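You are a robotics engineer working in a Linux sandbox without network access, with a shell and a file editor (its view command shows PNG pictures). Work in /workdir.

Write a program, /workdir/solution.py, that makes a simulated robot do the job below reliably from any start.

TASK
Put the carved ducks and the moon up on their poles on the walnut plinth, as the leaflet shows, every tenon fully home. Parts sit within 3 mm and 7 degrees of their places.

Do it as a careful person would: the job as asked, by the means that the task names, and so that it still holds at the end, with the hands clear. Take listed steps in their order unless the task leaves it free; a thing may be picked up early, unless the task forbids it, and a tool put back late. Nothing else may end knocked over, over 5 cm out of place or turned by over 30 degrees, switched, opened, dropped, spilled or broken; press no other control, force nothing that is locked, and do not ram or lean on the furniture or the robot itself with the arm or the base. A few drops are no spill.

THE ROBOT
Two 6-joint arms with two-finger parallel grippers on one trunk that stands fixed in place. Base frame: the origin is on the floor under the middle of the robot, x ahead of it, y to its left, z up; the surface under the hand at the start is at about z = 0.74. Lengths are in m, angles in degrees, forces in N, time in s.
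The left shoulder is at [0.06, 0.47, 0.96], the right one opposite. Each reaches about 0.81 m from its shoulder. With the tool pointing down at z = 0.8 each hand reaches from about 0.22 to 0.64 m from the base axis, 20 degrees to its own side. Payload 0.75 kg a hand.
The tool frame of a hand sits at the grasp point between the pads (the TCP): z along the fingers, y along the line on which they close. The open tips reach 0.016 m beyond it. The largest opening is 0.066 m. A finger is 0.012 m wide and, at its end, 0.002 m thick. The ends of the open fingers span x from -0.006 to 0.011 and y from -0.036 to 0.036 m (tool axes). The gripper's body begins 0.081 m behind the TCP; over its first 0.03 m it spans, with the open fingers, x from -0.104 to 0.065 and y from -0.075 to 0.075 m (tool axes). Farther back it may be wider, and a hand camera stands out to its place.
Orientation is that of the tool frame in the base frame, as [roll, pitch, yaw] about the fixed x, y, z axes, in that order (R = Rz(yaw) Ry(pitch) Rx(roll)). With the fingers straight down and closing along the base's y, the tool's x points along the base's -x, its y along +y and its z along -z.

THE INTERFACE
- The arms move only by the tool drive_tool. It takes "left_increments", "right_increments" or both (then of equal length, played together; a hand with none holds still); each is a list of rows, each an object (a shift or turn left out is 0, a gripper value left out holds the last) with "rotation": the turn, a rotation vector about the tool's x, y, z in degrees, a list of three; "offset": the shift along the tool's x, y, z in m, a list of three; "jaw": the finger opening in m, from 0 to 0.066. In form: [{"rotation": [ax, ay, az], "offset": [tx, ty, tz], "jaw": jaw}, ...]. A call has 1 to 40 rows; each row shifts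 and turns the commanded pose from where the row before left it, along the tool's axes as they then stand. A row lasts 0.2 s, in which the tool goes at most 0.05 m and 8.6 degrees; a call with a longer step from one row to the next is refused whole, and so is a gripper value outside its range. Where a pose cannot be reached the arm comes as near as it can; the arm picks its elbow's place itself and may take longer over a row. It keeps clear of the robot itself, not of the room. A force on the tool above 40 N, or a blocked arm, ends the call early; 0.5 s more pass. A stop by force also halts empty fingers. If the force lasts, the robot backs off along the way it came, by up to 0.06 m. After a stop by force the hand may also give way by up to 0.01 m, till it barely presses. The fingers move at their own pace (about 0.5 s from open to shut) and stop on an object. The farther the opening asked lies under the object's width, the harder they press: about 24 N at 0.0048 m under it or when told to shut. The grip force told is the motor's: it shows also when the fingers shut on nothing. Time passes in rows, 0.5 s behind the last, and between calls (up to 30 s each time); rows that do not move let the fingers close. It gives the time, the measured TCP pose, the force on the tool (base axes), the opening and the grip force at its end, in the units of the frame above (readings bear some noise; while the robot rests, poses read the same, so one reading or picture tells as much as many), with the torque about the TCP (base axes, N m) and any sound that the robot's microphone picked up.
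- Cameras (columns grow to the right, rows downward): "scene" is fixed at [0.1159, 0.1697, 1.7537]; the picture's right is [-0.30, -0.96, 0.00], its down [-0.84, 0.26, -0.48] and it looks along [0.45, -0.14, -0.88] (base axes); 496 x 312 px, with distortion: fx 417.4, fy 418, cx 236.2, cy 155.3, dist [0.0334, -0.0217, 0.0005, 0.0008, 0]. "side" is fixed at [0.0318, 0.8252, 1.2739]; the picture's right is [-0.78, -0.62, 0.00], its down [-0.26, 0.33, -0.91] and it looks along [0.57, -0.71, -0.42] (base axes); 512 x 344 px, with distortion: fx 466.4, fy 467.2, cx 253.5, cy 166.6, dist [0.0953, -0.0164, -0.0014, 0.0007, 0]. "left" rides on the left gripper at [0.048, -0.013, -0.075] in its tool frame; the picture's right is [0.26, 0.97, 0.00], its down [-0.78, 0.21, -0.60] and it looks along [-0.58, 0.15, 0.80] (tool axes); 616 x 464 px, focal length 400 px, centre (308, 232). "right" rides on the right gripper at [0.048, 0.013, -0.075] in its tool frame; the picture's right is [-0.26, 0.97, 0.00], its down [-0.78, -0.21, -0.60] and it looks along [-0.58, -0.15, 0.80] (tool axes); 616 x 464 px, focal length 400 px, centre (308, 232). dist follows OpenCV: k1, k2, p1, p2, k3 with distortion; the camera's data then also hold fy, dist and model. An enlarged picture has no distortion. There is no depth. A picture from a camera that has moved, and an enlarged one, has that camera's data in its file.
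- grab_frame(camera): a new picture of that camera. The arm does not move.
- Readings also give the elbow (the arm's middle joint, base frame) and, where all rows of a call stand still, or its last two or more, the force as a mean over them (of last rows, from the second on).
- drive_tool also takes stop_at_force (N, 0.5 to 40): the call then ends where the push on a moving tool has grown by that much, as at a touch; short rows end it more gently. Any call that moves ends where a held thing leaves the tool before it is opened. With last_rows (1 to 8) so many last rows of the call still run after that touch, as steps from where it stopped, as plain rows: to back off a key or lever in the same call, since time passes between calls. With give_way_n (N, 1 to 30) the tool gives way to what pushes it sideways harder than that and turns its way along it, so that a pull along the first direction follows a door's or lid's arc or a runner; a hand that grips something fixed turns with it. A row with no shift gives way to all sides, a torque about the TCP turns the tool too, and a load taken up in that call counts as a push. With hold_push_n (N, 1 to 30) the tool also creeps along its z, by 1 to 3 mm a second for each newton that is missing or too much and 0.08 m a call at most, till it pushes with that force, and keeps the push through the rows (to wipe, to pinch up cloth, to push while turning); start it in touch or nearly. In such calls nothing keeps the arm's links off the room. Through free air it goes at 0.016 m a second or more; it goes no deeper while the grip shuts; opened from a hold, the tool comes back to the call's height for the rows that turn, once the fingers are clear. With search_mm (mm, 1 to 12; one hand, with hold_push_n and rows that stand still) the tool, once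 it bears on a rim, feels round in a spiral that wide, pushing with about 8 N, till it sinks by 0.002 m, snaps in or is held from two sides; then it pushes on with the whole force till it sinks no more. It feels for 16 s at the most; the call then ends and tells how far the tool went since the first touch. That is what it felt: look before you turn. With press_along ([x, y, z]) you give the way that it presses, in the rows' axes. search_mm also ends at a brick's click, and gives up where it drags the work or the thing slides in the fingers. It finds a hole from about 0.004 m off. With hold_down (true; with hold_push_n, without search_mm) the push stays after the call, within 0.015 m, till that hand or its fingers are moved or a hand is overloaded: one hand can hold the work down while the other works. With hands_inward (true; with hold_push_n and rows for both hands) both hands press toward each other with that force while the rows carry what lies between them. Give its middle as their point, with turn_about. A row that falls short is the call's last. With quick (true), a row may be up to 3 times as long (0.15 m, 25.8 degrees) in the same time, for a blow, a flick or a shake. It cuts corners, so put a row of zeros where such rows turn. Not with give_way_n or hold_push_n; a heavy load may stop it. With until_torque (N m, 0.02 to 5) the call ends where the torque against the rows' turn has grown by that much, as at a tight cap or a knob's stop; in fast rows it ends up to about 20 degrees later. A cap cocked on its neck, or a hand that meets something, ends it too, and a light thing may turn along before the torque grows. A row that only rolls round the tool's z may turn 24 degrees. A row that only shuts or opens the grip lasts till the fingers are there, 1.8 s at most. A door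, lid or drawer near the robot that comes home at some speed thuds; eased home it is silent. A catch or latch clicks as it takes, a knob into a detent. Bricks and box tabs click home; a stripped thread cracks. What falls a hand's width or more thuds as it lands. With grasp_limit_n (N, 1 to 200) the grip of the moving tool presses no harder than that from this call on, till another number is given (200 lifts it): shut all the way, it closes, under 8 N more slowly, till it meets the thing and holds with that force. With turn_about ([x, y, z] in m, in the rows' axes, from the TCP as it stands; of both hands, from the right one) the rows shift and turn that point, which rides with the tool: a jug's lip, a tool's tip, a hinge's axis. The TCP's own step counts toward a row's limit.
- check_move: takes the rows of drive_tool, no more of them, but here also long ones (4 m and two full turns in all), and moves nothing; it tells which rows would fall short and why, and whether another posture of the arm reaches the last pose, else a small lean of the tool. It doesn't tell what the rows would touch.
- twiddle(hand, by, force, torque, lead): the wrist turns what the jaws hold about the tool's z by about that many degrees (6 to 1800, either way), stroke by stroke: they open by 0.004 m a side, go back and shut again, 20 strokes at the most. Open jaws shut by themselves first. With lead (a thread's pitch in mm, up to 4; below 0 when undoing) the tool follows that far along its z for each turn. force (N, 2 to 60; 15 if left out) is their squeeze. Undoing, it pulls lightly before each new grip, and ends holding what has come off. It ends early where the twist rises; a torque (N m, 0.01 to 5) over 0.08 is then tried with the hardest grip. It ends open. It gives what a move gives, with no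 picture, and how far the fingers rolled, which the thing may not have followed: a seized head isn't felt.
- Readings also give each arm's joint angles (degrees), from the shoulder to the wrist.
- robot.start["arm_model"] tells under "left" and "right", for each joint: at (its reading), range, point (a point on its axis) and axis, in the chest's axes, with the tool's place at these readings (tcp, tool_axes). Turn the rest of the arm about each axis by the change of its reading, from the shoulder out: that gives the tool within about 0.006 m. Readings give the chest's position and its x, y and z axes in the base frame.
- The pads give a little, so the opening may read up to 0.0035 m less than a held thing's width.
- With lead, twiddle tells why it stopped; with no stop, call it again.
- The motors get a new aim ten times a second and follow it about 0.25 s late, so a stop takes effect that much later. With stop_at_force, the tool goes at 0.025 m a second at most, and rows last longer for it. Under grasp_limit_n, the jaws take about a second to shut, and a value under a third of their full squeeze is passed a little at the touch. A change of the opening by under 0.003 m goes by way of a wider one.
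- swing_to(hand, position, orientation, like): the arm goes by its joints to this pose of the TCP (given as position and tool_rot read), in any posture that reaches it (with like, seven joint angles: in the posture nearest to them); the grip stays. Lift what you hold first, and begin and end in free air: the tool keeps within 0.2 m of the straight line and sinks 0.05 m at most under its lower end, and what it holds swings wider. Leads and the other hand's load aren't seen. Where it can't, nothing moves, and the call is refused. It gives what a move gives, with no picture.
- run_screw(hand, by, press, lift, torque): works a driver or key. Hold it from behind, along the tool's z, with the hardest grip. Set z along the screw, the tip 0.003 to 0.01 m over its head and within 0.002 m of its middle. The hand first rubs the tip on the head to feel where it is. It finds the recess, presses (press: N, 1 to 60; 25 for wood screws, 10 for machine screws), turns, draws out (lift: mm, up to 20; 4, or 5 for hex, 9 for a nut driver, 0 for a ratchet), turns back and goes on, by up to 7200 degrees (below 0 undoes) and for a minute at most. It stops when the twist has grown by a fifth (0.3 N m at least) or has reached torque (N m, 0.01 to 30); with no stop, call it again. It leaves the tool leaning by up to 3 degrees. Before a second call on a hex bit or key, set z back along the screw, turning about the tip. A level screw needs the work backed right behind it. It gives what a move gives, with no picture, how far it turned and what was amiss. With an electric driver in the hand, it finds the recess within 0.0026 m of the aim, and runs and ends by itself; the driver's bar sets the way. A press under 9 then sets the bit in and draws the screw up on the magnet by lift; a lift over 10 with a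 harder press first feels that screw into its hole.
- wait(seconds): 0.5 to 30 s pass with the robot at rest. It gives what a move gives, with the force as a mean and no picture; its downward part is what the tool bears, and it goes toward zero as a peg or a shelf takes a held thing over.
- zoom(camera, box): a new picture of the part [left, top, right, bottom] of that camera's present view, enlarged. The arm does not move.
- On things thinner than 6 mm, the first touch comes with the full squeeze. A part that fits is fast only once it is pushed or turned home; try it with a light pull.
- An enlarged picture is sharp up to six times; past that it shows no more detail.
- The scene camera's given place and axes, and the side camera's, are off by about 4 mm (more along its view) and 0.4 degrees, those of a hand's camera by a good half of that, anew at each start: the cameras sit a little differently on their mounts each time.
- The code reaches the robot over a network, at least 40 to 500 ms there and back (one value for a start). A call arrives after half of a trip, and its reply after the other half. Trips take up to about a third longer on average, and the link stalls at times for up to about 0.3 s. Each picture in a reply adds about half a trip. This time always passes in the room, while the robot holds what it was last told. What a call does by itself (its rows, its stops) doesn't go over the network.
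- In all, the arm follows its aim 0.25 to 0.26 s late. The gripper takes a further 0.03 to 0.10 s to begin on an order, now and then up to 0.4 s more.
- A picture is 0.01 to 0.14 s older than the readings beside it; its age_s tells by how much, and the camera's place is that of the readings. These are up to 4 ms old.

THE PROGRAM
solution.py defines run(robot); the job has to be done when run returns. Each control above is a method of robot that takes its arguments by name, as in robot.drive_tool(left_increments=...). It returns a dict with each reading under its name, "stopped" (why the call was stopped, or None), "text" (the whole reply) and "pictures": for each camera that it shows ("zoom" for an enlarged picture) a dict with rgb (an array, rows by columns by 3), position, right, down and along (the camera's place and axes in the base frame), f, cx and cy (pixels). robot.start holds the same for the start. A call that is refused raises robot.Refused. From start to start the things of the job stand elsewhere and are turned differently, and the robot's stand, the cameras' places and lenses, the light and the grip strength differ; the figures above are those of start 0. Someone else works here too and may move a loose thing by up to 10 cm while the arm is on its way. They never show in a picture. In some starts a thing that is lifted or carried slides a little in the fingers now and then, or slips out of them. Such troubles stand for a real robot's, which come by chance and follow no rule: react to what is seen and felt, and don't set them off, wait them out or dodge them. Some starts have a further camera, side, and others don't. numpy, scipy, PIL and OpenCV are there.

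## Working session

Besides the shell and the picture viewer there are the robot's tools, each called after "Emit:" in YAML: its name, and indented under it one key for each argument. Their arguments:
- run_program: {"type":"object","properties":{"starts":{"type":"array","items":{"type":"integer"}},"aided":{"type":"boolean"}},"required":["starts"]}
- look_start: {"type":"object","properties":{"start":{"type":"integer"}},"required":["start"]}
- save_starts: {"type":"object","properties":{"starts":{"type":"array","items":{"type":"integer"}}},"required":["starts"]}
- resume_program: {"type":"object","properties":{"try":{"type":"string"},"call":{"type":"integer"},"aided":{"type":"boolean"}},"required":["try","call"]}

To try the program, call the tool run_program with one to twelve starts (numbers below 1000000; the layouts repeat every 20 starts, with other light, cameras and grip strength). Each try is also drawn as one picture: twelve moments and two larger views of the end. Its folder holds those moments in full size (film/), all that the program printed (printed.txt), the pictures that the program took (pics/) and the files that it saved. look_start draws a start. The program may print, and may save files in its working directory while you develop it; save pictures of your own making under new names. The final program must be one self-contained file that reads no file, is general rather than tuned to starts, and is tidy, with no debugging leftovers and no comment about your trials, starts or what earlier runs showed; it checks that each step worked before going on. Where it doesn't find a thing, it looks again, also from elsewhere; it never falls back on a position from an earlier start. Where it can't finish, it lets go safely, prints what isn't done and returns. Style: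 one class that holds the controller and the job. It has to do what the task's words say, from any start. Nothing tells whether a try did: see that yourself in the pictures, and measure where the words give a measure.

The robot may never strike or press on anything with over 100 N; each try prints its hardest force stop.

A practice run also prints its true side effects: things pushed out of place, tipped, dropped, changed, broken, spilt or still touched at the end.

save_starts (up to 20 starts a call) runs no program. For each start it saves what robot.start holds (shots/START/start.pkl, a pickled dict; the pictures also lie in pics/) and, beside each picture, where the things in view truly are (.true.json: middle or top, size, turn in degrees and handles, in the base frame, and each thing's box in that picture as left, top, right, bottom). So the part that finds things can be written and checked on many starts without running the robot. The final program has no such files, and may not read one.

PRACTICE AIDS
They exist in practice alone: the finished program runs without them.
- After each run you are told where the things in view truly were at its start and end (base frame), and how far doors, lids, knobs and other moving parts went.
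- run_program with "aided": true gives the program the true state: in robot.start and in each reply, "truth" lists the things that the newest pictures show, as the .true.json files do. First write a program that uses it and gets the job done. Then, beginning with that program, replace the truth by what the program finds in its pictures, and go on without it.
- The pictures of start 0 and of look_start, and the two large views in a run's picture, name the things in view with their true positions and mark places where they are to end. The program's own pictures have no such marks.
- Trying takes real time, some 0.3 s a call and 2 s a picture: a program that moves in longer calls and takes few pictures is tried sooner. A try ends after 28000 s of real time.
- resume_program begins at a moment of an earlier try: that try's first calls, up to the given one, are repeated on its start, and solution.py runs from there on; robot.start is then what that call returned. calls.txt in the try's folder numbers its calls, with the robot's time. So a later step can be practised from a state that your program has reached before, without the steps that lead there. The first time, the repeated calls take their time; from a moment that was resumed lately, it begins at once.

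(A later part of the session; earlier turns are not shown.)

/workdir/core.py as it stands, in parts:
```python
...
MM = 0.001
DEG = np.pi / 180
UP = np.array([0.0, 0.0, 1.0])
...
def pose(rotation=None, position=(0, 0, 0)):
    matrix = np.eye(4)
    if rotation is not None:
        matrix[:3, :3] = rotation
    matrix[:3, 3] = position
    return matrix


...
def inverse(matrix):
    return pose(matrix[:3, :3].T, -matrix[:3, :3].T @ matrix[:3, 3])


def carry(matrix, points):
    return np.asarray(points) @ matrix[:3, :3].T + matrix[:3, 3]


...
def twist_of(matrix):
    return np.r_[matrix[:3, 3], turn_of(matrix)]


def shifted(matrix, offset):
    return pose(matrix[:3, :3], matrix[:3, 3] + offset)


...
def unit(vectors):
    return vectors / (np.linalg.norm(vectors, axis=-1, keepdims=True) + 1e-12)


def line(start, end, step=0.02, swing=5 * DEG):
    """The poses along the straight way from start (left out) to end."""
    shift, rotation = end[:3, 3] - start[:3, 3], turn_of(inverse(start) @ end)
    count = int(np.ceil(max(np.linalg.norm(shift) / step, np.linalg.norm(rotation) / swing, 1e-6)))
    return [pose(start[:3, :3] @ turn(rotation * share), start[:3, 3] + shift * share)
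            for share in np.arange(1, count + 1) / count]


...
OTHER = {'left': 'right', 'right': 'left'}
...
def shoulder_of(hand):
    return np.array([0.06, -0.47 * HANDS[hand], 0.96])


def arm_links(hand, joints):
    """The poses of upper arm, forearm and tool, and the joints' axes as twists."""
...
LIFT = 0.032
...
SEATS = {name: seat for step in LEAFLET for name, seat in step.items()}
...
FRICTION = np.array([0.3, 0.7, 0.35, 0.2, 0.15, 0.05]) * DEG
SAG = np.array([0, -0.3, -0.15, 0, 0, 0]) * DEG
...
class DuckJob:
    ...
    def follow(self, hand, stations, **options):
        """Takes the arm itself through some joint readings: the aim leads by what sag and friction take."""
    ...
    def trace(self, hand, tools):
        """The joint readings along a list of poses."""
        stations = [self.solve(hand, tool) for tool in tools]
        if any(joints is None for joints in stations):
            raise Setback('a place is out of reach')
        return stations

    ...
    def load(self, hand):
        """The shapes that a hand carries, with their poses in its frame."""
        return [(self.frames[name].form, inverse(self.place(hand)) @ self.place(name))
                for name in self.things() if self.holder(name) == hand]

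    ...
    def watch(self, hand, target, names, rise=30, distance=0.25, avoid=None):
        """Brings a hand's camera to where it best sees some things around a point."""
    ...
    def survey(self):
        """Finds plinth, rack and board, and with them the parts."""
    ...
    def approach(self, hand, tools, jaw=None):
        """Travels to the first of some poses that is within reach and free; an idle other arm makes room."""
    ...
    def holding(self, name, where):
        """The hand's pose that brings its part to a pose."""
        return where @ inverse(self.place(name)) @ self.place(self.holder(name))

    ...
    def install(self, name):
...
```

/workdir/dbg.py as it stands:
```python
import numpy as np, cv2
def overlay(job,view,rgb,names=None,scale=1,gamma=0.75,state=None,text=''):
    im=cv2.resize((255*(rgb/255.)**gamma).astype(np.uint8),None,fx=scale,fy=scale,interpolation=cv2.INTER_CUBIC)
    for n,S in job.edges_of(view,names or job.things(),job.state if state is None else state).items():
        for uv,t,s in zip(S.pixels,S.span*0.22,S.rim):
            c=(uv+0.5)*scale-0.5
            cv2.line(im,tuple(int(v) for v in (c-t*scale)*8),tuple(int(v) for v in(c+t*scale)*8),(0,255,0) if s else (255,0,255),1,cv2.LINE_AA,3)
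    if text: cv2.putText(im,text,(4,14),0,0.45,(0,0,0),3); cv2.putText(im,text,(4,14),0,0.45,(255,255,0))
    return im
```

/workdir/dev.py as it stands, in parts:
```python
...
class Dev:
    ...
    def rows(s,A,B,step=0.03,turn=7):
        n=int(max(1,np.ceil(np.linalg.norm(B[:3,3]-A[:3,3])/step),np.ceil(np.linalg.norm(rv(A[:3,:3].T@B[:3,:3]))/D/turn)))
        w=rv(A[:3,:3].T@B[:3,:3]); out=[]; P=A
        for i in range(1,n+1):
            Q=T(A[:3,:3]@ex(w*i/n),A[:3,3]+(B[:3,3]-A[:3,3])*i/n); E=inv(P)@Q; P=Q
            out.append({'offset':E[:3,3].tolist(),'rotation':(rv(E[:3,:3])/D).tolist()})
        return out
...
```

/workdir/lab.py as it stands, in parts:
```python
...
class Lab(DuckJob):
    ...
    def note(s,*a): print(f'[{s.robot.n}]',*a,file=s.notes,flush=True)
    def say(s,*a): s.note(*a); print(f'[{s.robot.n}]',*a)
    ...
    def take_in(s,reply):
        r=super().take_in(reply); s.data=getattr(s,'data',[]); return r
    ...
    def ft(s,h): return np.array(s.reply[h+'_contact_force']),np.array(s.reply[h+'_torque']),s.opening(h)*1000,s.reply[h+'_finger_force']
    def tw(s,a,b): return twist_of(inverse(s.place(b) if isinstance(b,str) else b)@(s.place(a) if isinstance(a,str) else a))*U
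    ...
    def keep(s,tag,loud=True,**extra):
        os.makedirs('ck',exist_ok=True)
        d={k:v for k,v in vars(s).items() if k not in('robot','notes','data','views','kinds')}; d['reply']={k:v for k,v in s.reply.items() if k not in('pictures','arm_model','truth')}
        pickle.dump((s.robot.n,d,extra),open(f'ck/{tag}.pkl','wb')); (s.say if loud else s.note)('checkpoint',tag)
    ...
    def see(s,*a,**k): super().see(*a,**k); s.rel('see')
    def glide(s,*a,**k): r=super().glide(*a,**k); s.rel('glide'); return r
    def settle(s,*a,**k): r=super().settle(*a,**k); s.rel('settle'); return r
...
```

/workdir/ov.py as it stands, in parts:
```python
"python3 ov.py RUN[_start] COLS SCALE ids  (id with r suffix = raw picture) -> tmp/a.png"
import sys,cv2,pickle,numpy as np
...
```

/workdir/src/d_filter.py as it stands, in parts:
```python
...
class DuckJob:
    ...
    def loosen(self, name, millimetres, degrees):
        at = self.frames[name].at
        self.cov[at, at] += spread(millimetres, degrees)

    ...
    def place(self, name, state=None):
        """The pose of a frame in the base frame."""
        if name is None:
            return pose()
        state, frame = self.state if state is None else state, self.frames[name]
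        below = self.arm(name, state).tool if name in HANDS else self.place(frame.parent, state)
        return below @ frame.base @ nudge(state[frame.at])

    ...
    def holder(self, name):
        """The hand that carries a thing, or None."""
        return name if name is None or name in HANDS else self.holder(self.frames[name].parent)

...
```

```bash
cd /workdir && cat > t9.py <<'E'
import pickle,glob
from core import *
import matplotlib; matplotlib.use('Agg'); import matplotlib.pyplot as plt
np.set_printoptions(precision=2,suppress=True,linewidth=200)
fig,ax=plt.subplots(2,3,figsize=(15,8))
for f in sorted(glob.glob('runs/016_*/data.pkl')):
    D=pickle.load(open(f,'rb'))
    for h in ['left']:
        R=[d for d in D if d['h']==h]; rows=[]
        for a,b in zip(R,R[1:]):
            L=arm_links(h,b['q']); p=L.tool[:3,3]; F=np.array(b['F']); T=np.array(b['T'])
            tau=L.axes.T@np.r_[F,T+np.cross(p,F)]
            reach=np.hypot(*(carry(L.tool,-UP*.1)-shoulder_of(h))[:2])
            rows.append(np.r_[(b['q']-a['q'])/DEG,tau,reach])
        X=np.array(rows)
        for k in range(6):
            m=np.abs(X[:,k])>.05
            ax.flat[k].scatter(X[m,12],X[m,6+k],c=np.where(X[m,k]>0,'r','b'),s=5); ax.flat[k].scatter(X[~m,12],X[~m,6+k],c='g',s=2)
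plt.tight_layout(); plt.savefig('tmp/a.png',dpi=80)
E
python3 t9.py
```

```text
Traceback (most recent call last):
  File "/workdir/t9.py", line 3, in <module>
    import matplotlib; matplotlib.use('Agg'); import matplotlib.pyplot as plt
    ^^^^^^^^^^^^^^^^^
ModuleNotFoundError: No module named 'matplotlib'
```

```bash
cd /workdir && cat > plot.py <<'E'
import cv2,numpy as np
COL=dict(r=(0,0,255),b=(255,0,0),g=(0,160,0),k=(0,0,0),m=(255,0,255),c=(200,200,0))
def panel(series,title='',W=480,H=330,xl=None,yl=None):
    im=np.full((H,W,3),255,np.uint8); X=np.concatenate([np.asarray(s[0],float) for s in series]); Y=np.concatenate([np.asarray(s[1],float) for s in series])
    xl=xl or (X.min(),X.max()); yl=yl or (Y.min(),Y.max())
    def px(x,y): return (int(45+(x-xl[0])/(xl[1]-xl[0]+1e-12)*(W-55)),int(H-22-(y-yl[0])/(yl[1]-yl[0]+1e-12)*(H-40)))
    for l,ax in((xl,0),(yl,1)):
        st=10**np.floor(np.log10((l[1]-l[0]+1e-9)/3)); st*=[1,2,5,10][int(np.searchsorted([7,14,35],(l[1]-l[0])/st))]
        for v in np.arange(np.ceil(l[0]/st)*st,l[1]+1e-12,st):
            a,b=(px(v,yl[0]),px(v,yl[1])) if ax==0 else (px(xl[0],v),px(xl[1],v)); cv2.line(im,a,b,(220,220,220) if abs(v)>1e-9 else (150,150,150))
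            cv2.putText(im,f'{v:.3g}' if abs(v)>1e-9 else '0',(a[0]-12,H-6) if ax==0 else (2,a[1]+4),0,.38,(0,0,0))
    for s in series:
        P=[px(x,y) for x,y in zip(s[0],s[1])]
        for p in P: cv2.circle(im,p,1 if len(P)>300 else 2,COL[s[2][0]],-1)
        if '-' in s[2]: [cv2.line(im,a,b,COL[s[2][0]]) for a,b in zip(P,P[1:])]
    cv2.putText(im,title,(50,12),0,.45,(0,0,0)); return im
def save(ps,cols):
    ps=ps+[np.full_like(ps[0],255)]*(-len(ps)%cols); cv2.imwrite('tmp/a.png',np.vstack([np.hstack(ps[i:i+cols]) for i in range(0,len(ps),cols)]))
E
cat > t9.py <<'E'
import pickle,glob
from core import *
from plot import *
rows=[]
for f in sorted(glob.glob('runs/016_*/data.pkl')):
    D=pickle.load(open(f,'rb'))
    for h in ['left']:
        R=[d for d in D if d['h']==h]
        for a,b in zip(R,R[1:]):
            L=arm_links(h,b['q']); p=L.tool[:3,3]; F=np.array(b['F']); T=np.array(b['T'])
            tau=L.axes.T@np.r_[F,T+np.cross(p,F)]
            reach=np.hypot(*(carry(L.tool,-UP*.1)-shoulder_of(h))[:2])
            rows.append(np.r_[(b['q']-a['q'])/DEG,tau,reach,(b['aim']-b['q']-SAG)/DEG])
X=np.array(rows); ps=[]
for k in range(6):
    l=X[:,13+k]; up=l>.5*FRICTION[k]/DEG; dn=l<-.5*FRICTION[k]/DEG; mid=~up&~dn
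    ps.append(panel([(X[m,12],X[m,6+k],c) for m,c in((up,'r'),(dn,'b'),(mid,'g'))],f'tau{k+1} vs reach'))
save(ps,3)
E
python3 t9.py
```

```text
(no output)
```

View /workdir/tmp/a.png

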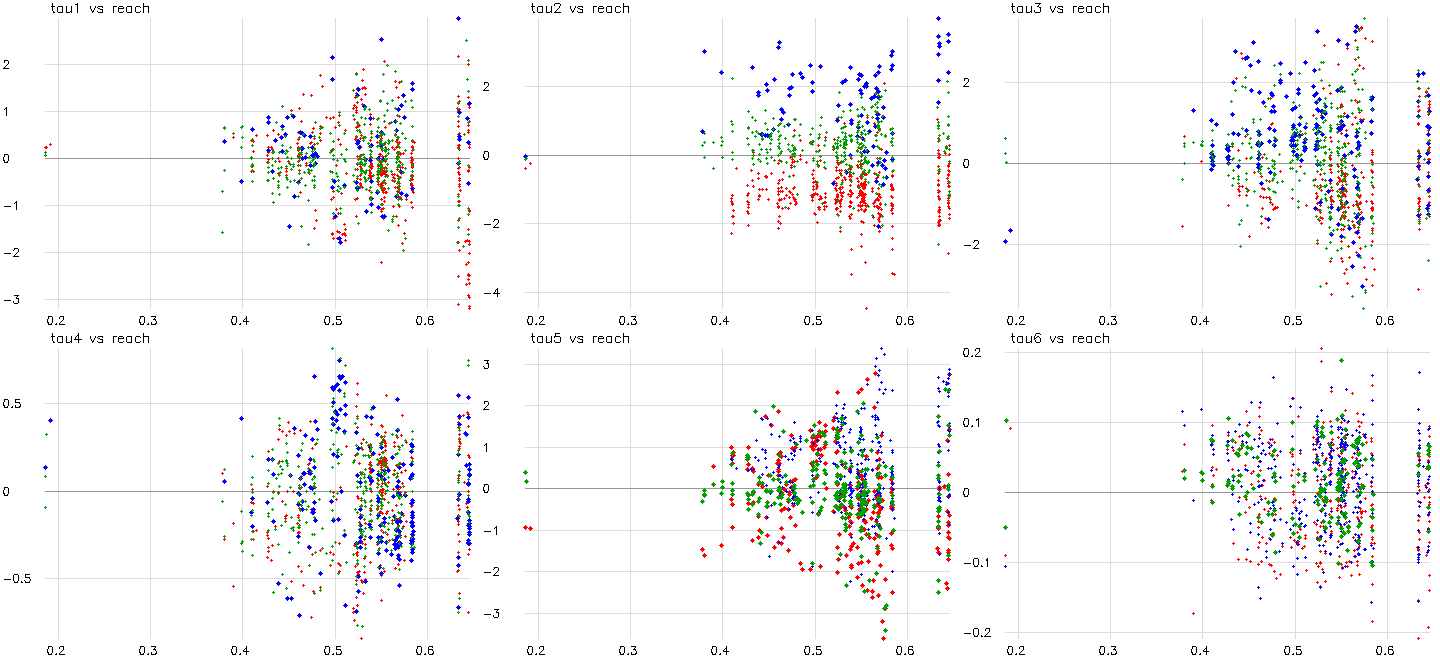

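```bash
cd /workdir && cat > t9.py <<'E'
import pickle,glob
from core import *
from plot import *
np.set_printoptions(precision=2,suppress=True,linewidth=200)
rows=[];A=[]
for f in sorted(glob.glob('runs/016_*/data.pkl')):
    D=pickle.load(open(f,'rb'))
    for h in ['left']:
        R=[d for d in D if d['h']==h]
        for a,b in zip(R,R[1:]):
            L=arm_links(h,b['q']); p=L.tool[:3,3]; F=np.array(b['F']); T=np.array(b['T'])
            tf=L.axes.T@np.r_[F,np.cross(p,F)]; tt=L.axes.T@np.r_[0,0,0,T]
            reach=np.hypot(*(carry(L.tool,-UP*.1)-shoulder_of(h))[:2])
            rows.append(np.r_[tf,tt,reach,(b['aim']-b['q']-SAG)/DEG])
X=np.array(rows); ps=[]
for k in range(12):
    l=X[:,13+k%6]; up=l>.5*FRICTION[k%6]/DEG; dn=l<-.5*FRICTION[k%6]/DEG; mid=~up&~dn
    print(k,[(X[m,k].mean().round(2),X[m,k].std().round(2)) for m in (up,mid,dn)])
print(np.linalg.lstsq(np.c_[np.sign(X[:,13:].round(2)),np.ones(len(X))],X[:,:12],rcond=None)[0])
E
python3 t9.py; grep -n -m3 -A8 '^#6[0-9] drive' runs/016_start4/replies.txt | cut -c1-420 | head -40
```

```text
0 [(np.float64(-0.2), np.float64(0.89)), (np.float64(-0.01), np.float64(0.68)), (np.float64(0.18), np.float64(0.89))]
1 [(np.float64(-1.08), np.float64(0.78)), (np.float64(0.25), np.float64(0.74)), (np.float64(1.5), np.float64(1.22))]
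2 [(np.float64(-0.4), np.float64(1.29)), (np.float64(0.07), np.float64(1.18)), (np.float64(0.56), np.float64(1.16))]
3 [(np.float64(-0.01), np.float64(0.3)), (np.float64(-0.01), np.float64(0.25)), (np.float64(-0.03), np.float64(0.3))]
4 [(np.float64(-0.22), np.float64(1.15)), (np.float64(-0.03), np.float64(0.89)), (np.float64(0.53), np.float64(0.99))]
5 [(np.float64(-0.0), np.float64(0.0)), (np.float64(0.0), np.float64(0.0)), (np.float64(-0.0), np.float64(0.0))]
6 [(np.float64(0.02), np.float64(0.06)), (np.float64(-0.01), np.float64(0.06)), (np.float64(-0.01), np.float64(0.07))]
7 [(np.float64(0.06), np.float64(0.08)), (np.float64(0.0), np.float64(0.08)), (np.float64(-0.03), np.float64(0.1))]
8 [(np.float64(0.06), np.float64(0.09)), (np.float64(0.01), np.float64(0.09)), (np.float64(0.02), np.float64(0.09))]
9 [(np.float64(-0.03), np.float64(0.06)), (np.float64(-0.0), np.float64(0.06)), (np.float64(0.01), np.float64(0.06))]
10 [(np.float64(-0.01), np.float64(0.1)), (np.float64(0.01), np.float64(0.09)), (np.float64(0.01), np.float64(0.09))]
11 [(np.float64(-0.0), np.float64(0.07)), (np.float64(0.01), np.float64(0.05)), (np.float64(0.01), np.float64(0.06))]
[[-0.13 -0.14 -0.11 -0.02 -0.04  0.    0.01  0.    0.   -0.01  0.   -0.  ]
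 [-0.   -0.79 -0.19  0.04  0.26 -0.    0.01  0.03  0.03 -0.01  0.02 -0.  ]
 [-0.1  -0.19 -0.36  0.06 -0.19  0.   -0.    0.01  0.01 -0.    0.02  0.01]
 [ 0.15 -0.04  0.03 -0.01  0.02 -0.    0.01  0.    0.   -0.01  0.01  0.  ]
 [-0.11 -0.01 -0.38  0.04 -0.37  0.   -0.    0.01  0.01  0.    0.    0.  ]
 [-0.05 -0.02 -0.02 -0.02 -0.    0.    0.    0.    0.    0.    0.   -0.01]
 [-0.04  0.13  0.14 -0.03  0.03 -0.   -0.    0.02  0.02 -0.   -0.01  0.01]]
759:#60 drive_tool []
760-time_s: 89.2
761-left_position: [0.5823, 0.0113, 0.8783]
762-left_tool_rot: [168.8, 56.9, 84.7]
763-left_contact_force: [4.0, -1.9, 1.2]
764-left_torque: [0.1, 0.12, -0.07]
765-left_grip_width: 0.0147
766-left_finger_force: 28.1
767-left_joint angles: [30.3, 59.1, 0.0, 45.8, 60.0, 49.9, -89.6]
--
780:#61 drive_tool []
781-time_s: 90.9
782-left_position: [0.5813, 0.0109, 0.876]
783-left_tool_rot: [169.4, 56.6, 84.7]
784-left_contact_force: [-10.9, 8.1, 1.3]
785-left_torque: [-0.05, -0.12, -0.01]
786-left_grip_width: 0.0147
787-left_finger_force: 27.9
788-left_joint angles: [30.3, 59.6, 0.0, 45.2, 59.4, 50.6, -89.0]
--
801:#62 drive_tool []
802-time_s: 92.6
803-left_position: [0.5825, 0.0106, 0.8762]
804-left_tool_rot: [168.5, 56.8, 84.2]
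805-left_contact_force: [3.3, -1.2, 0.7]
806-left_torque: [0.09, -0.01, -0.12]
807-left_grip_width: 0.0147
808-left_finger_force: 28.2
809-left_joint angles: [30.4, 59.6, 0.0, 45.3, 59.8, 50.0, -89.6]
```

```bash
cd /workdir && cat > solution.py <<'E'
import sys; sys.path.insert(0,'/workdir')
from lab import *
class X(Lab):
    def mount(s,name,twin):
        s.cur=(name,twin); s.keep('m',False)
        hand,(support,seat)=s.holder(name),SEATS[name]; joint,other=s.kinds[name].joint,OTHER[hand]
        def over(h,x=0,y=0): return s.holding(name,s.place(support)@seat@pose(None,[x,y,h])@twin)
        def miss(): return twist_of(inverse(s.place(support)@seat)@s.place(name)@inverse(twin))
        def check(c): s.see([name,support],c,carry(s.place(support)@seat,UP*.012),.05)
        s.approach(hand,[over(LIFT+up) for up in (.01,.02,0)]); s.watch(other,carry(s.place(support)@seat,UP*.015),[support,name],25); s.see([name,support],[other,hand])
        rng=np.random.default_rng(int(s.reply['time_s']*10))
        for k,(m,r) in enumerate([('W',0),('S',0),('W',1),('S',1),('P',0),('W',2),('S',2),('W',0),('S',3)]):
            a=rng.uniform(0,6.28); o=r*MM*np.array([np.cos(a),np.sin(a)])
            s.glide(hand,over(joint+.008)); s.settle(hand,over(joint+.005),-UP,2*MM,1); check([other,hand,'scene'])
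            s.settle(hand,over(joint+.003,*o),-UP,.8*MM,2); m0=miss()*U; t0=s.reply['time_s']; p0=s.place(support); h0=inverse(s.place(hand))@s.place(name); txt=''
            if m=='W':
                hs=np.linspace(joint,-.002,13); P=[over(h,*(o+1.0*MM*np.array([np.cos(i*np.pi/2),np.sin(i*np.pi/2)])*(0<i<12))) for i,h in enumerate(hs)]
                s.follow(hand,s.trace(hand,P))
            else:
                kw=dict(search_mm=3) if m=='S' else {}
                rep=s.take_in(s.robot.drive_tool(**{hand+'_increments':[{}]*(2 if m=='S' else 15)},hold_push_n=6,press_along=(s.place(hand)[:3,:3].T@-UP).tolist(),**kw))
                s.aim[hand]=s.angles[hand]+SAG+FRICTION*[0,1,0,0,0,0]; txt=str(rep['stopped'])
            m1=miss()*U; dt=s.reply['time_s']-t0; F=s.ft(hand)[0]
            s.loosen(support,[.7,.7,0],[0,0,.3]); check([other,hand])
            print(m,r,m0[:3].round(1),m1[:3].round(1),(miss()*U)[:3].round(1),f'{dt:.0f}s',F[2],'pl',s.tw(support,p0)[:2].round(1),'slip',s.tw(name,s.place(hand)@h0)[2:5].round(1),txt[:60])
            s.glide(hand,shifted(s.place(hand),UP*(joint+.01-miss()[2]))); s.loosen(support,[1,1,0],[0,0,.5])
        s.let_go=None
def run(robot):
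    j=X(robot); j.survey()
    try: j.install('middle pole')
    except Setback as e: j.say('SETBACK',e)
E
```

```text
(no output)
```

Emit:
run_program:
  starts: [0,4,6,9]

```text
start 0: the program ran to its end; ended at 340 s after 183 calls; force stops 0; side effects: middle pole is still touched; picture: runs/017_start0/film.png
truly, at the start (base frame, m): walnut plinth middle [0.546, 0.125, 0.758], turned -85.0 degrees; shortest pole middle [0.51, 0.345, 0.787], turned -90.0 degrees; cherry duck body middle [0.587, -0.11, 0.767], turned -90.0 degrees; cherry duck head middle [0.523, -0.216, 0.781], turned -90.0 degrees; short pole middle [0.51, 0.475, 0.8], turned -90.0 degrees; black duck body middle [0.459, -0.11, 0.767], turned -90.0 degrees; black duck head middle [0.651, -0.216, 0.781], turned -90.0 degrees; middle pole middle [0.51, 0.41, 0.812], turned -90.0 degrees; pale duck body middle [0.523, -0.11, 0.767], turned -90.0 degrees; pale duck head middle [0.459, -0.216, 0.781], turned -90.0 degrees; long pole middle [0.61, 0.475, 0.825], turned -90.0 degrees; walnut duck body middle [0.651, -0.11, 0.767], turned -90.0 degrees; walnut duck head middle [0.587, -0.216, 0.781], turned -90.0 degrees; longest pole middle [0.61, 0.41, 0.837], turned -90.0 degrees; gilded moon middle [0.61, 0.345, 0.789], turned -90.0 degrees; duck board middle [0.555, -0.155, 0.751], turned -90.0 degrees
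truly, at the end (base frame, m): walnut plinth middle [0.546, 0.125, 0.758], turned -85.0 degrees; shortest pole middle [0.51, 0.345, 0.787], turned -90.0 degrees; cherry duck body middle [0.587, -0.11, 0.767], turned -90.0 degrees; cherry duck head middle [0.523, -0.216, 0.781], turned -90.0 degrees; short pole middle [0.51, 0.475, 0.8], turned -90.0 degrees; black duck body middle [0.459, -0.11, 0.767], turned -90.0 degrees; black duck head middle [0.651, -0.216, 0.781], turned -90.0 degrees; middle pole middle [0.596, 0.013, 0.838], turned 7.0 degrees; pale duck body middle [0.523, -0.11, 0.767], turned -90.0 degrees; pale duck head middle [0.459, -0.216, 0.781], turned -90.0 degrees; long pole middle [0.61, 0.475, 0.825], turned -90.0 degrees; walnut duck body middle [0.651, -0.11, 0.767], turned -90.0 degrees; walnut duck head middle [0.587, -0.216, 0.781], turned -90.0 degrees; longest pole middle [0.61, 0.41, 0.837], turned -90.0 degrees; gilded moon middle [0.61, 0.345, 0.789], turned -90.0 degrees; duck board middle [0.555, -0.155, 0.751], turned -90.0 degrees
W 0 [-0.2  0.8 16.9] [ 1.6  3.5 14. ] [ 2.1  1.6 15.5] 6s 8.4 pl [ 0.2 -0.5] slip [0.2 0.4 0.8] 
S 0 [-1.   0.9 15.2] [ 2.1  6.9 12. ] [ 0.9  5.1 14.3] 18s 8.8 pl [ 0.3 -0.1] slip [1.9 0.6 1.8] None
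W 1 [-0.3  0.4 17.6] [-0.3 -0.5  0.9] [-0.2 -0.6  2.4] 6s 3.6 pl [0.2 0. ] slip [ 0.  -0.  -0.3] 
S 1 [-1.9 -0.9 14.6] [ 0.5  3.7 -1.9] [-2.1  2.5  1.5] 20s 7.8 pl [0.1 0.1] slip [1.6 0.9 0.5] None
P 0 [-0.9  0.2 14.8] [ 3.2  3.3 14.3] [ 1.7  3.3 14.6] 4s 7.7 pl [ 0.1 -0.2] slip [0.3 0.8 1. ] None
W 2 [-1.5 -0.3 20.1] [ 1.4  5.  15.1] [ 0.3  3.7 14.8] 6s 8.5 pl [ 0.1 -0.2] slip [0.3 0.8 0.9] 
S 2 [ 0.8  0.4 14.1] [ 2.   5.3 10.9] [ 0.3  4.3 13.3] 18s 8.5 pl [ 0.2 -0. ] slip [1.9 1.2 0.5] None
W 0 [ 0.6  0.2 18.3] [-1.4  1.5  0.3] [-1.3  1.   0.3] 6s 3.3 pl [ 0.1 -0.1] slip [-0.3  0.1  0. ] 
S 3 [ 0.4  3.5 17.7] [ 1.4  6.  13.8] [ 1.7  5.1 14.4] 13s 6.0 pl [ 0.2 -0.1] slip [0.1 0.2 0.4] None

start 4: the program ran to its end; ended at 265 s after 176 calls; force stops 0; side effects: middle pole is still touched; picture: runs/017_start4/film.png
truly, at the start (base frame, m): walnut plinth middle [0.543, 0.125, 0.758], turned -84.0 degrees; shortest pole middle [0.517, 0.351, 0.787], turned -85.0 degrees; cherry duck body middle [0.587, -0.11, 0.767], turned -90.0 degrees; cherry duck head middle [0.523, -0.216, 0.781], turned -90.0 degrees; short pole middle [0.506, 0.48, 0.8], turned -85.0 degrees; black duck body middle [0.459, -0.11, 0.767], turned -90.0 degrees; black duck head middle [0.651, -0.216, 0.781], turned -90.0 degrees; middle pole middle [0.511, 0.416, 0.812], turned -85.0 degrees; pale duck body middle [0.523, -0.11, 0.767], turned -90.0 degrees; pale duck head middle [0.459, -0.216, 0.781], turned -90.0 degrees; long pole middle [0.605, 0.489, 0.825], turned -85.0 degrees; walnut duck body middle [0.651, -0.11, 0.767], turned -90.0 degrees; walnut duck head middle [0.587, -0.216, 0.781], turned -90.0 degrees; longest pole middle [0.611, 0.424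, 0.837], turned -85.0 degrees; gilded moon middle [0.617, 0.36, 0.789], turned -85.0 degrees; duck board middle [0.555, -0.155, 0.751], turned -90.0 degrees
truly, at the end (base frame, m): walnut plinth middle [0.543, 0.125, 0.758], turned -84.0 degrees; shortest pole middle [0.517, 0.351, 0.787], turned -85.0 degrees; cherry duck body middle [0.587, -0.11, 0.767], turned -90.0 degrees; cherry duck head middle [0.523, -0.216, 0.781], turned -90.0 degrees; short pole middle [0.505, 0.48, 0.8], turned -85.0 degrees; black duck body middle [0.459, -0.11, 0.767], turned -90.0 degrees; black duck head middle [0.651, -0.216, 0.781], turned -90.0 degrees; middle pole middle [0.592, 0.013, 0.852], turned -82.0 degrees; pale duck body middle [0.523, -0.11, 0.767], turned -90.0 degrees; pale duck head middle [0.459, -0.216, 0.781], turned -90.0 degrees; long pole middle [0.605, 0.489, 0.825], turned -85.0 degrees; walnut duck body middle [0.651, -0.11, 0.767], turned -90.0 degrees; walnut duck head middle [0.587, -0.216, 0.781], turned -90.0 degrees; longest pole middle [0.611, 0.424, 0.837], turned -85.0 degrees; gilded moon middle [0.616, 0.36, 0.789], turned -85.0 degrees; duck board middle [0.555, -0.155, 0.751], turned -90.0 degrees
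W 0 [-0.3 -0.1 14. ] [ 0.4 -0.3  2.8] [-0.3 -0.2  1.5] 6s 2.8 pl [ 0.2 -0. ] slip [0.1 0.3 0.4] 
S 0 [-0.  -0.1 16. ] [ 4.7  2.3 -2.5] [ 0.4 -0.2  0.3] 19s 8.1 pl [1.1 0.6] slip [ 1.1 -0.9  2.6] None
W 1 [ 1.6  0.2 16.9] [ 4.6  3.4 13.4] [ 3.7  2.8 14.1] 6s 6.7 pl [0.3 0.2] slip [ 0.2 -0.3  0.7] 
S 1 [ 1.1  0.  16.3] [ 5.2  1.8 -0.2] [ 1.  -0.8  1.7] 4s 0.8 pl [1.  0.9] slip [ 0.4 -0.8  2.8] stopped in row 2 (left hand): it sank and bears again, or is
P 0 [ 0.3  1.5 19.5] [4.4 1.2 0. ] [ 0.9 -0.6  1.4] 4s 7.9 pl [0.6 0.7] slip [ 0.4 -0.7  2.5] None
W 2 [-0.8  3.4 14.1] [ 3.7  4.9 14.1] [ 3.4  4.7 14.3] 6s 8.9 pl [0. 0.] slip [ 0.1 -0.   0.1] 
S 2 [ 0.1 -0.4 19.5] [4.  1.3 0. ] [ 0.6 -0.3  1.1] 3s 1.3 pl [0.2 0.3] slip [ 0.3 -0.7  2.1] stopped in row 2 (left hand): it sank and bears again, or is
W 0 [ 0.2  1.3 20.3] [ 0.7  0.1 -0. ] [0.3 0.2 0.2] 6s 3.6 pl [0.  0.1] slip [-0.  -0.2  0.4] 
S 3 [ 0.1  2.6 16.8] [ 3.4  1.2 -0.2] [0.4 0.  0.8] 5s 0.7 pl [0.  0.2] slip [ 0.4 -0.5  1.8] stopped in row 2 (left hand): it sank and bears again, or is

start 6: the program ran to its end; ended at 338 s after 185 calls; force stops 0; side effects: middle pole is still touched; picture: runs/017_start6/film.png
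truly, at the start (base frame, m): walnut plinth middle [0.55, 0.13, 0.758], turned -90.0 degrees; shortest pole middle [0.52, 0.363, 0.787], turned -90.0 degrees; cherry duck body middle [0.587, -0.11, 0.767], turned -90.0 degrees; cherry duck head middle [0.523, -0.216, 0.781], turned -90.0 degrees; short pole middle [0.521, 0.493, 0.8], turned -90.0 degrees; black duck body middle [0.459, -0.11, 0.767], turned -90.0 degrees; black duck head middle [0.651, -0.216, 0.781], turned -90.0 degrees; middle pole middle [0.521, 0.428, 0.812], turned -90.0 degrees; pale duck body middle [0.523, -0.11, 0.767], turned -90.0 degrees; pale duck head middle [0.459, -0.216, 0.781], turned -90.0 degrees; long pole middle [0.621, 0.492, 0.825], turned -90.0 degrees; walnut duck body middle [0.651, -0.11, 0.767], turned -90.0 degrees; walnut duck head middle [0.587, -0.216, 0.781], turned -90.0 degrees; longest pole middle [0.621, 0.427, 0.837], turned -90.0 degrees; gilded moon middle [0.62, 0.362, 0.789], turned -90.0 degrees; green t-shirt middle [0.608, -0.36, 0.784]
truly, at the end (base frame, m): walnut plinth middle [0.55, 0.13, 0.758], turned -90.0 degrees; shortest pole middle [0.52, 0.363, 0.787], turned -90.0 degrees; cherry duck body middle [0.587, -0.11, 0.767], turned -90.0 degrees; cherry duck head middle [0.523, -0.216, 0.781], turned -90.0 degrees; short pole middle [0.521, 0.493, 0.8], turned -90.0 degrees; black duck body middle [0.459, -0.11, 0.767], turned -90.0 degrees; black duck head middle [0.651, -0.216, 0.781], turned -90.0 degrees; middle pole middle [0.587, 0.011, 0.838], turned 179.0 degrees; pale duck body middle [0.523, -0.11, 0.767], turned -90.0 degrees; pale duck head middle [0.459, -0.216, 0.781], turned -90.0 degrees; long pole middle [0.621, 0.492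, 0.825], turned -90.0 degrees; walnut duck body middle [0.651, -0.11, 0.767], turned -90.0 degrees; walnut duck head middle [0.587, -0.216, 0.781], turned -90.0 degrees; longest pole middle [0.621, 0.427, 0.837], turned -90.0 degrees; gilded moon middle [0.62, 0.362, 0.789], turned -90.0 degrees; duck board middle [0.555, -0.155, 0.751], turned -90.0 degrees
W 0 [-0.1 -0.5 12.3] [0.1 0.6 4.3] [ 0.7 -0.2  2. ] 6s 2.8 pl [0.4 1. ] slip [-0.3 -0.1 -0.7] 
S 0 [ 1.   1.7 18.9] [ 2.2  6.4 -2.7] [0.1 0.1 0.6] 19s 8.5 pl [0.4 1.6] slip [ 0.2 -0.9 -3. ] None
W 1 [ 1.3  0.9 20.4] [ 0.2 -0.1 -0.5] [-0.3  0.   0.5] 6s 3.4 pl [-0.4  0. ] slip [ 1.8  0.2 -0. ] 
S 1 [ 1.6  0.8 17.8] [ 5.2  5.7 10.7] [ 3.   0.6 13.5] 18s 8.3 pl [-0.2  0.9] slip [ 1.4 -0.2 -2. ] None
P 0 [-0.2 -0.7 15.1] [1.8 2.8 0. ] [0.4 0.1 1.2] 4s 8.4 pl [0.  0.5] slip [ 0.8 -0.6 -1.2] None
W 2 [ 0.3  2.1 17. ] [ 5.5  5.4 13.7] [ 5.5  4.4 13.9] 6s 6.7 pl [-0.3  0.3] slip [ 0.8 -0.2 -0.6] 
S 2 [ 1.6  2.9 18.2] [ 5.1  8.3 10.5] [ 3.9  3.7 13.5] 18s 8.8 pl [-0.2  0.2] slip [ 0.6 -0.2 -2. ] None
W 0 [-0.   0.4 17.5] [ 0.7  0.5 -0.7] [-0.   0.2  0.2] 6s 2.5 pl [0.1 0.2] slip [ 1.3 -0.1 -0.2] 
S 3 [ 1.6  2.8 16.5] [ 7.1  6.8 10.3] [ 5.4  3.1 13.5] 18s 9.8 pl [-0.3  0.5] slip [ 1.9 -0.6 -2.1] None

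start 9: the program ran to its end; ended at 352 s after 182 calls; force stops 0; side effects: middle pole is still touched; picture: runs/017_start9/film.png
truly, at the start (base frame, m): walnut plinth middle [0.537, 0.127, 0.758], turned -99.0 degrees; shortest pole middle [0.522, 0.343, 0.787], turned -94.0 degrees; cherry duck body middle [0.587, -0.11, 0.767], turned -90.0 degrees; cherry duck head middle [0.523, -0.216, 0.781], turned -90.0 degrees; short pole middle [0.531, 0.473, 0.8], turned -94.0 degrees; black duck body middle [0.459, -0.11, 0.767], turned -90.0 degrees; black duck head middle [0.651, -0.216, 0.781], turned -90.0 degrees; middle pole middle [0.527, 0.408, 0.812], turned -94.0 degrees; pale duck body middle [0.523, -0.11, 0.767], turned -90.0 degrees; pale duck head middle [0.459, -0.216, 0.781], turned -90.0 degrees; long pole middle [0.631, 0.465, 0.825], turned -94.0 degrees; walnut duck body middle [0.651, -0.11, 0.767], turned -90.0 degrees; walnut duck head middle [0.587, -0.216, 0.781], turned -90.0 degrees; longest pole middle [0.626, 0.4, 0.837], turned -94.0 degrees; gilded moon middle [0.622, 0.336, 0.789], turned -94.0 degrees; blue duster middle [0.484, 0.624, 0.755]
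truly, at the end (base frame, m): walnut plinth middle [0.536, 0.127, 0.758], turned -99.0 degrees; shortest pole middle [0.522, 0.343, 0.787], turned -94.0 degrees; cherry duck body middle [0.587, -0.11, 0.767], turned -90.0 degrees; cherry duck head middle [0.523, -0.216, 0.781], turned -90.0 degrees; short pole middle [0.531, 0.473, 0.8], turned -94.0 degrees; black duck body middle [0.459, -0.11, 0.767], turned -90.0 degrees; black duck head middle [0.651, -0.216, 0.781], turned -90.0 degrees; middle pole middle [0.557, 0.012, 0.839], turned 171.0 degrees; pale duck body middle [0.523, -0.11, 0.767], turned -90.0 degrees; pale duck head middle [0.459, -0.216, 0.781], turned -90.0 degrees; long pole middle [0.631, 0.465, 0.825], turned -94.0 degrees; walnut duck body middle [0.651, -0.11, 0.767], turned -90.0 degrees; walnut duck head middle [0.587, -0.216, 0.781], turned -90.0 degrees; longest pole middle [0.626, 0.4, 0.837], turned -94.0 degrees; gilded moon middle [0.622, 0.336, 0.789], turned -94.0 degrees; duck board middle [0.555, -0.155, 0.751], turned -90.0 degrees
W 0 [-0.2  0.3 17.6] [ 2.5  6.1 13.2] [ 2.5  4.8 13.4] 6s 7.6 pl [0.2 0.4] slip [ 0.3 -0.1 -1.6] 
S 0 [-1.9 -1.2 14. ] [-0.4 -0.3 -2.1] [-0.8 -1.1  0.6] 19s 9.8 pl [-0.6 -0.4] slip [ 1.9 -0.4 -0.8] None
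W 1 [ 0.9 -0.3 16.5] [ 3.8  5.  13.3] [ 4.2  1.4 13.8] 6s 6.9 pl [0.3 0.4] slip [ 0.2 -0.1 -2.2] 
S 1 [ 1.1  0.5 16.4] [ 2.7 -0.4 10.7] [ 2.7  1.2 12.7] 18s 10.1 pl [ 0.  -0.2] slip [ 1.4  0.2 -0.7] None
P 0 [ 0.4  0.4 16.9] [ 1.2  2.4 12.7] [ 0.8  0.8 12.6] 4s 8.5 pl [-0.1  0.2] slip [ 0.3 -0.4 -2. ] None
W 2 [ 0.9 -3.  15.5] [ 4.8  5.7 13.1] [ 5.1  3.7 13.4] 6s 7.4 pl [0.1 0.3] slip [ 0.2 -0.4 -1.9] 
S 2 [-0.6  0.9 15.4] [ 0.3  0.9 -0.9] [-0.9 -0.3  0.5] 6s 0.1 pl [-0.2 -0.1] slip [ 0.4 -0.2 -1.6] stopped in row 2 (left hand): it sank and bears again, or is
W 0 [ 0.1 -1.2 13.2] [ 4.   5.2 13.2] [ 3.9  5.1 13.3] 6s 6.0 pl [0.1 0.2] slip [ 0.  -0.  -0.3] 
S 3 [-4.1  1.1 15.6] [-3.1  8.  10. ] [-4.8  2.1 12.2] 18s 6.0 pl [0.  0.1] slip [ 0.  -0.1 -5.3] None
```

```bash
cd /workdir && cat > t10.py <<'E'
import pickle,glob
from core import *
np.set_printoptions(precision=2,suppress=True,linewidth=200)
for f in sorted(glob.glob('runs/017_*/data.pkl')):
    D=pickle.load(open(f,'rb')); R=[d for d in D if d['h']=='left']
    for a,b in zip(R,R[1:]):
        if b['t']-a['t']>5 and b['n']==a['n']+1 and b['n']>55:
            L=arm_links('left',b['q']); p=L.tool[:3,3]-UP*.05
            Jz=L.axes.T@np.r_[-UP,np.cross(p,-UP)]
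            print(b['F'],(b['aim']-SAG-b['q'])/DEG,Jz,(b['q']/DEG).round())
E
python3 t10.py; grep -h "stopped in row\|felt\|sank\|spiral" runs/017_start[09]/replies.txt | cut -c1-400 | sort | uniq -c | head
```

```text
[-8.7, 10.7, 8.4] [-0.28  1.91 -0.29  0.68 -0.16 -0.38] [0.   0.69 0.39 0.16 0.01 0.  ] [ 55.  68.  32. -67.  59.  85.]
[-6.7, 5.7, 3.6] [-0.35  1.71 -1.93  0.86  0.45 -1.14] [ 0.    0.69  0.38  0.16 -0.01  0.  ] [ 55.  68.  35. -72.  58.  90.]
[-8.2, 10.1, 8.5] [-0.26  1.93 -0.33  1.15  0.14 -0.29] [ 0.    0.69  0.39  0.16 -0.    0.  ] [ 55.  69.  32. -72.  59.  88.]
[-9.2, 11.8, 3.3] [-0.11  1.57 -1.71  0.72  0.28 -1.15] [ 0.    0.69  0.38  0.16 -0.02  0.  ] [ 55.  69.  36. -76.  58.  94.]
[-5.9, 3.1, 2.8] [-0.4   1.02  0.14  0.65 -0.45 -0.25] [ 0.    0.68  0.39 -0.13  0.02  0.  ] [ 30.  61.  45.  61.  50. -91.]
[-11.3, 6.1, 6.7] [-0.18  1.45  0.4  -0.76 -0.16 -0.06] [ 0.    0.69  0.39 -0.13  0.03 -0.  ] [ 30.  61.  43.  59.  50. -88.]
[-10.5, 5.8, 8.9] [-0.18  1.6   0.33 -0.44 -0.46 -0.22] [ 0.    0.68  0.39 -0.13  0.    0.  ] [ 30.  60.  47.  68.  49. -97.]
[-13.3, 7.2, 3.6] [-0.28  0.69 -0.   -0.11 -0.24  0.13] [ 0.    0.68  0.39 -0.13 -0.02  0.  ] [  30.   61.   50.   72.   48. -103.]
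[-8.3, 10.0, 2.8] [-0.17  1.38 -0.38 -0.46 -0.25  0.28] [0.   0.68 0.39 0.13 0.   0.  ] [ 53.  60.  47. -65.  51. -86.]
[-9.0, 11.9, 3.4] [-0.17  1.06 -0.69  0.05 -0.02 -0.17] [ 0.    0.68  0.39  0.13 -0.   -0.  ] [ 53.  60.  49. -67.  50. -83.]
[-8.9, 10.1, 6.7] [-0.34  1.53  0.51  0.12 -0.15  0.38] [ 0.    0.68  0.39  0.14 -0.01  0.  ] [ 53.  61.  48. -72.  50. -80.]
[-9.0, 10.7, 2.5] [-0.27  0.74 -0.15  0.03 -0.13  0.1 ] [ 0.    0.68  0.38  0.14 -0.03  0.  ] [ 53.  62.  50. -76.  50. -76.]
[-6.4, 6.3, 7.6] [-0.18  1.67  0.04  0.67  0.19  0.09] [0.   0.67 0.39 0.09 0.06 0.  ] [ 49.  56.  48. -38.  49.  61.]
[-5.4, 6.5, 6.9] [-0.23  1.68  0.09  0.5   0.12  0.29] [0.   0.67 0.39 0.09 0.06 0.  ] [ 49.  57.  46. -37.  51.  61.]
[-9.1, 9.9, 7.4] [-0.12  1.35  0.7   0.22 -0.08  0.4 ] [ 0.    0.67  0.39  0.1   0.05 -0.  ] [ 50.  56.  50. -44.  48.  69.]
[-8.8, 10.2, 6.0] [-0.36  1.37  0.69  0.33 -0.43  0.33] [0.   0.67 0.39 0.11 0.04 0.  ] [ 50.  56.  53. -52.  46.  75.]
      1 stopped in row 2 (left hand): it sank and bears again, or is held from two sides; the commanded pose is now the measured one
```

```bash
cd /workdir
cat > solution.py <<'E'
import sys; sys.path.insert(0,'/workdir')
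from lab import *
class X(Lab):
    def mount(s,name,twin):
        s.keep('m',False)
        hand,(support,seat)=s.holder(name),SEATS[name]; joint,other=s.kinds[name].joint,OTHER[hand]
        inw=unit((shoulder_of(hand)-(s.place(support)@seat)[:3,3])*[1,1,0]); tan=np.cross(UP,inw)
        def over(h,b=0,o=0): return shifted(s.holding(name,s.place(support)@seat@pose(None,UP*h)@twin),inw*b+o)
        def miss(): return twist_of(inverse(s.place(support)@seat)@s.place(name)@inverse(twin))
        def mm(): v=(s.place(support)@seat)[:3,:3]@miss()[:3]; return np.array([v@inw,v@tan,v[2]]).round(4)*1000
        def check(c): s.see([name,support],c,carry(s.place(support)@seat,UP*.012),.05)
        s.approach(hand,[over(LIFT+up) for up in (.01,.02,0)]); s.watch(other,carry(s.place(support)@seat,UP*.015),[support,name],25); s.see([name,support],[other,hand])
        res=[]
        for k in range(15):
            b0,b1=[(1,0),(1.2,.8),(2,1.4)][k%3]
            s.glide(hand,over(joint+.008))
            if k%3==0: s.settle(hand,over(joint+.005),-UP,2*MM,1); check([other,hand,'scene'])
            s.settle(hand,over(joint+.003,b0*MM),-UP,1.2*MM,2); tr=[mm()]; n=0
            for n in range(1,7):
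                s.glide(hand,over(min(miss()[2],joint)-.003,b1*MM),.003,pace=.1); tr.append(mm())
                if miss()[2]<joint-.004: break
            else: n=9
            if n<9:
                s.glide(hand,over(-MM),.003,pace=.1); tr.append(mm())
            s.note('T',b0,b1,n,*tr,s.ft(hand)[0][2]); res.append(n)
            if k%3==2 or n==9: s.loosen(support,[.7,.7,0],[0,0,.3]); check([other,hand]); s.note('T   seen',mm())
            s.glide(hand,shifted(s.place(hand),UP*(joint+.01-miss()[2])))
        print(np.reshape(res,(-1,3)).T)
def run(robot):
    j=X(robot); j.survey()
    try: j.install('middle pole')
    except Setback as e: j.say('SETBACK',e)
E
```

```text
(no output)
```

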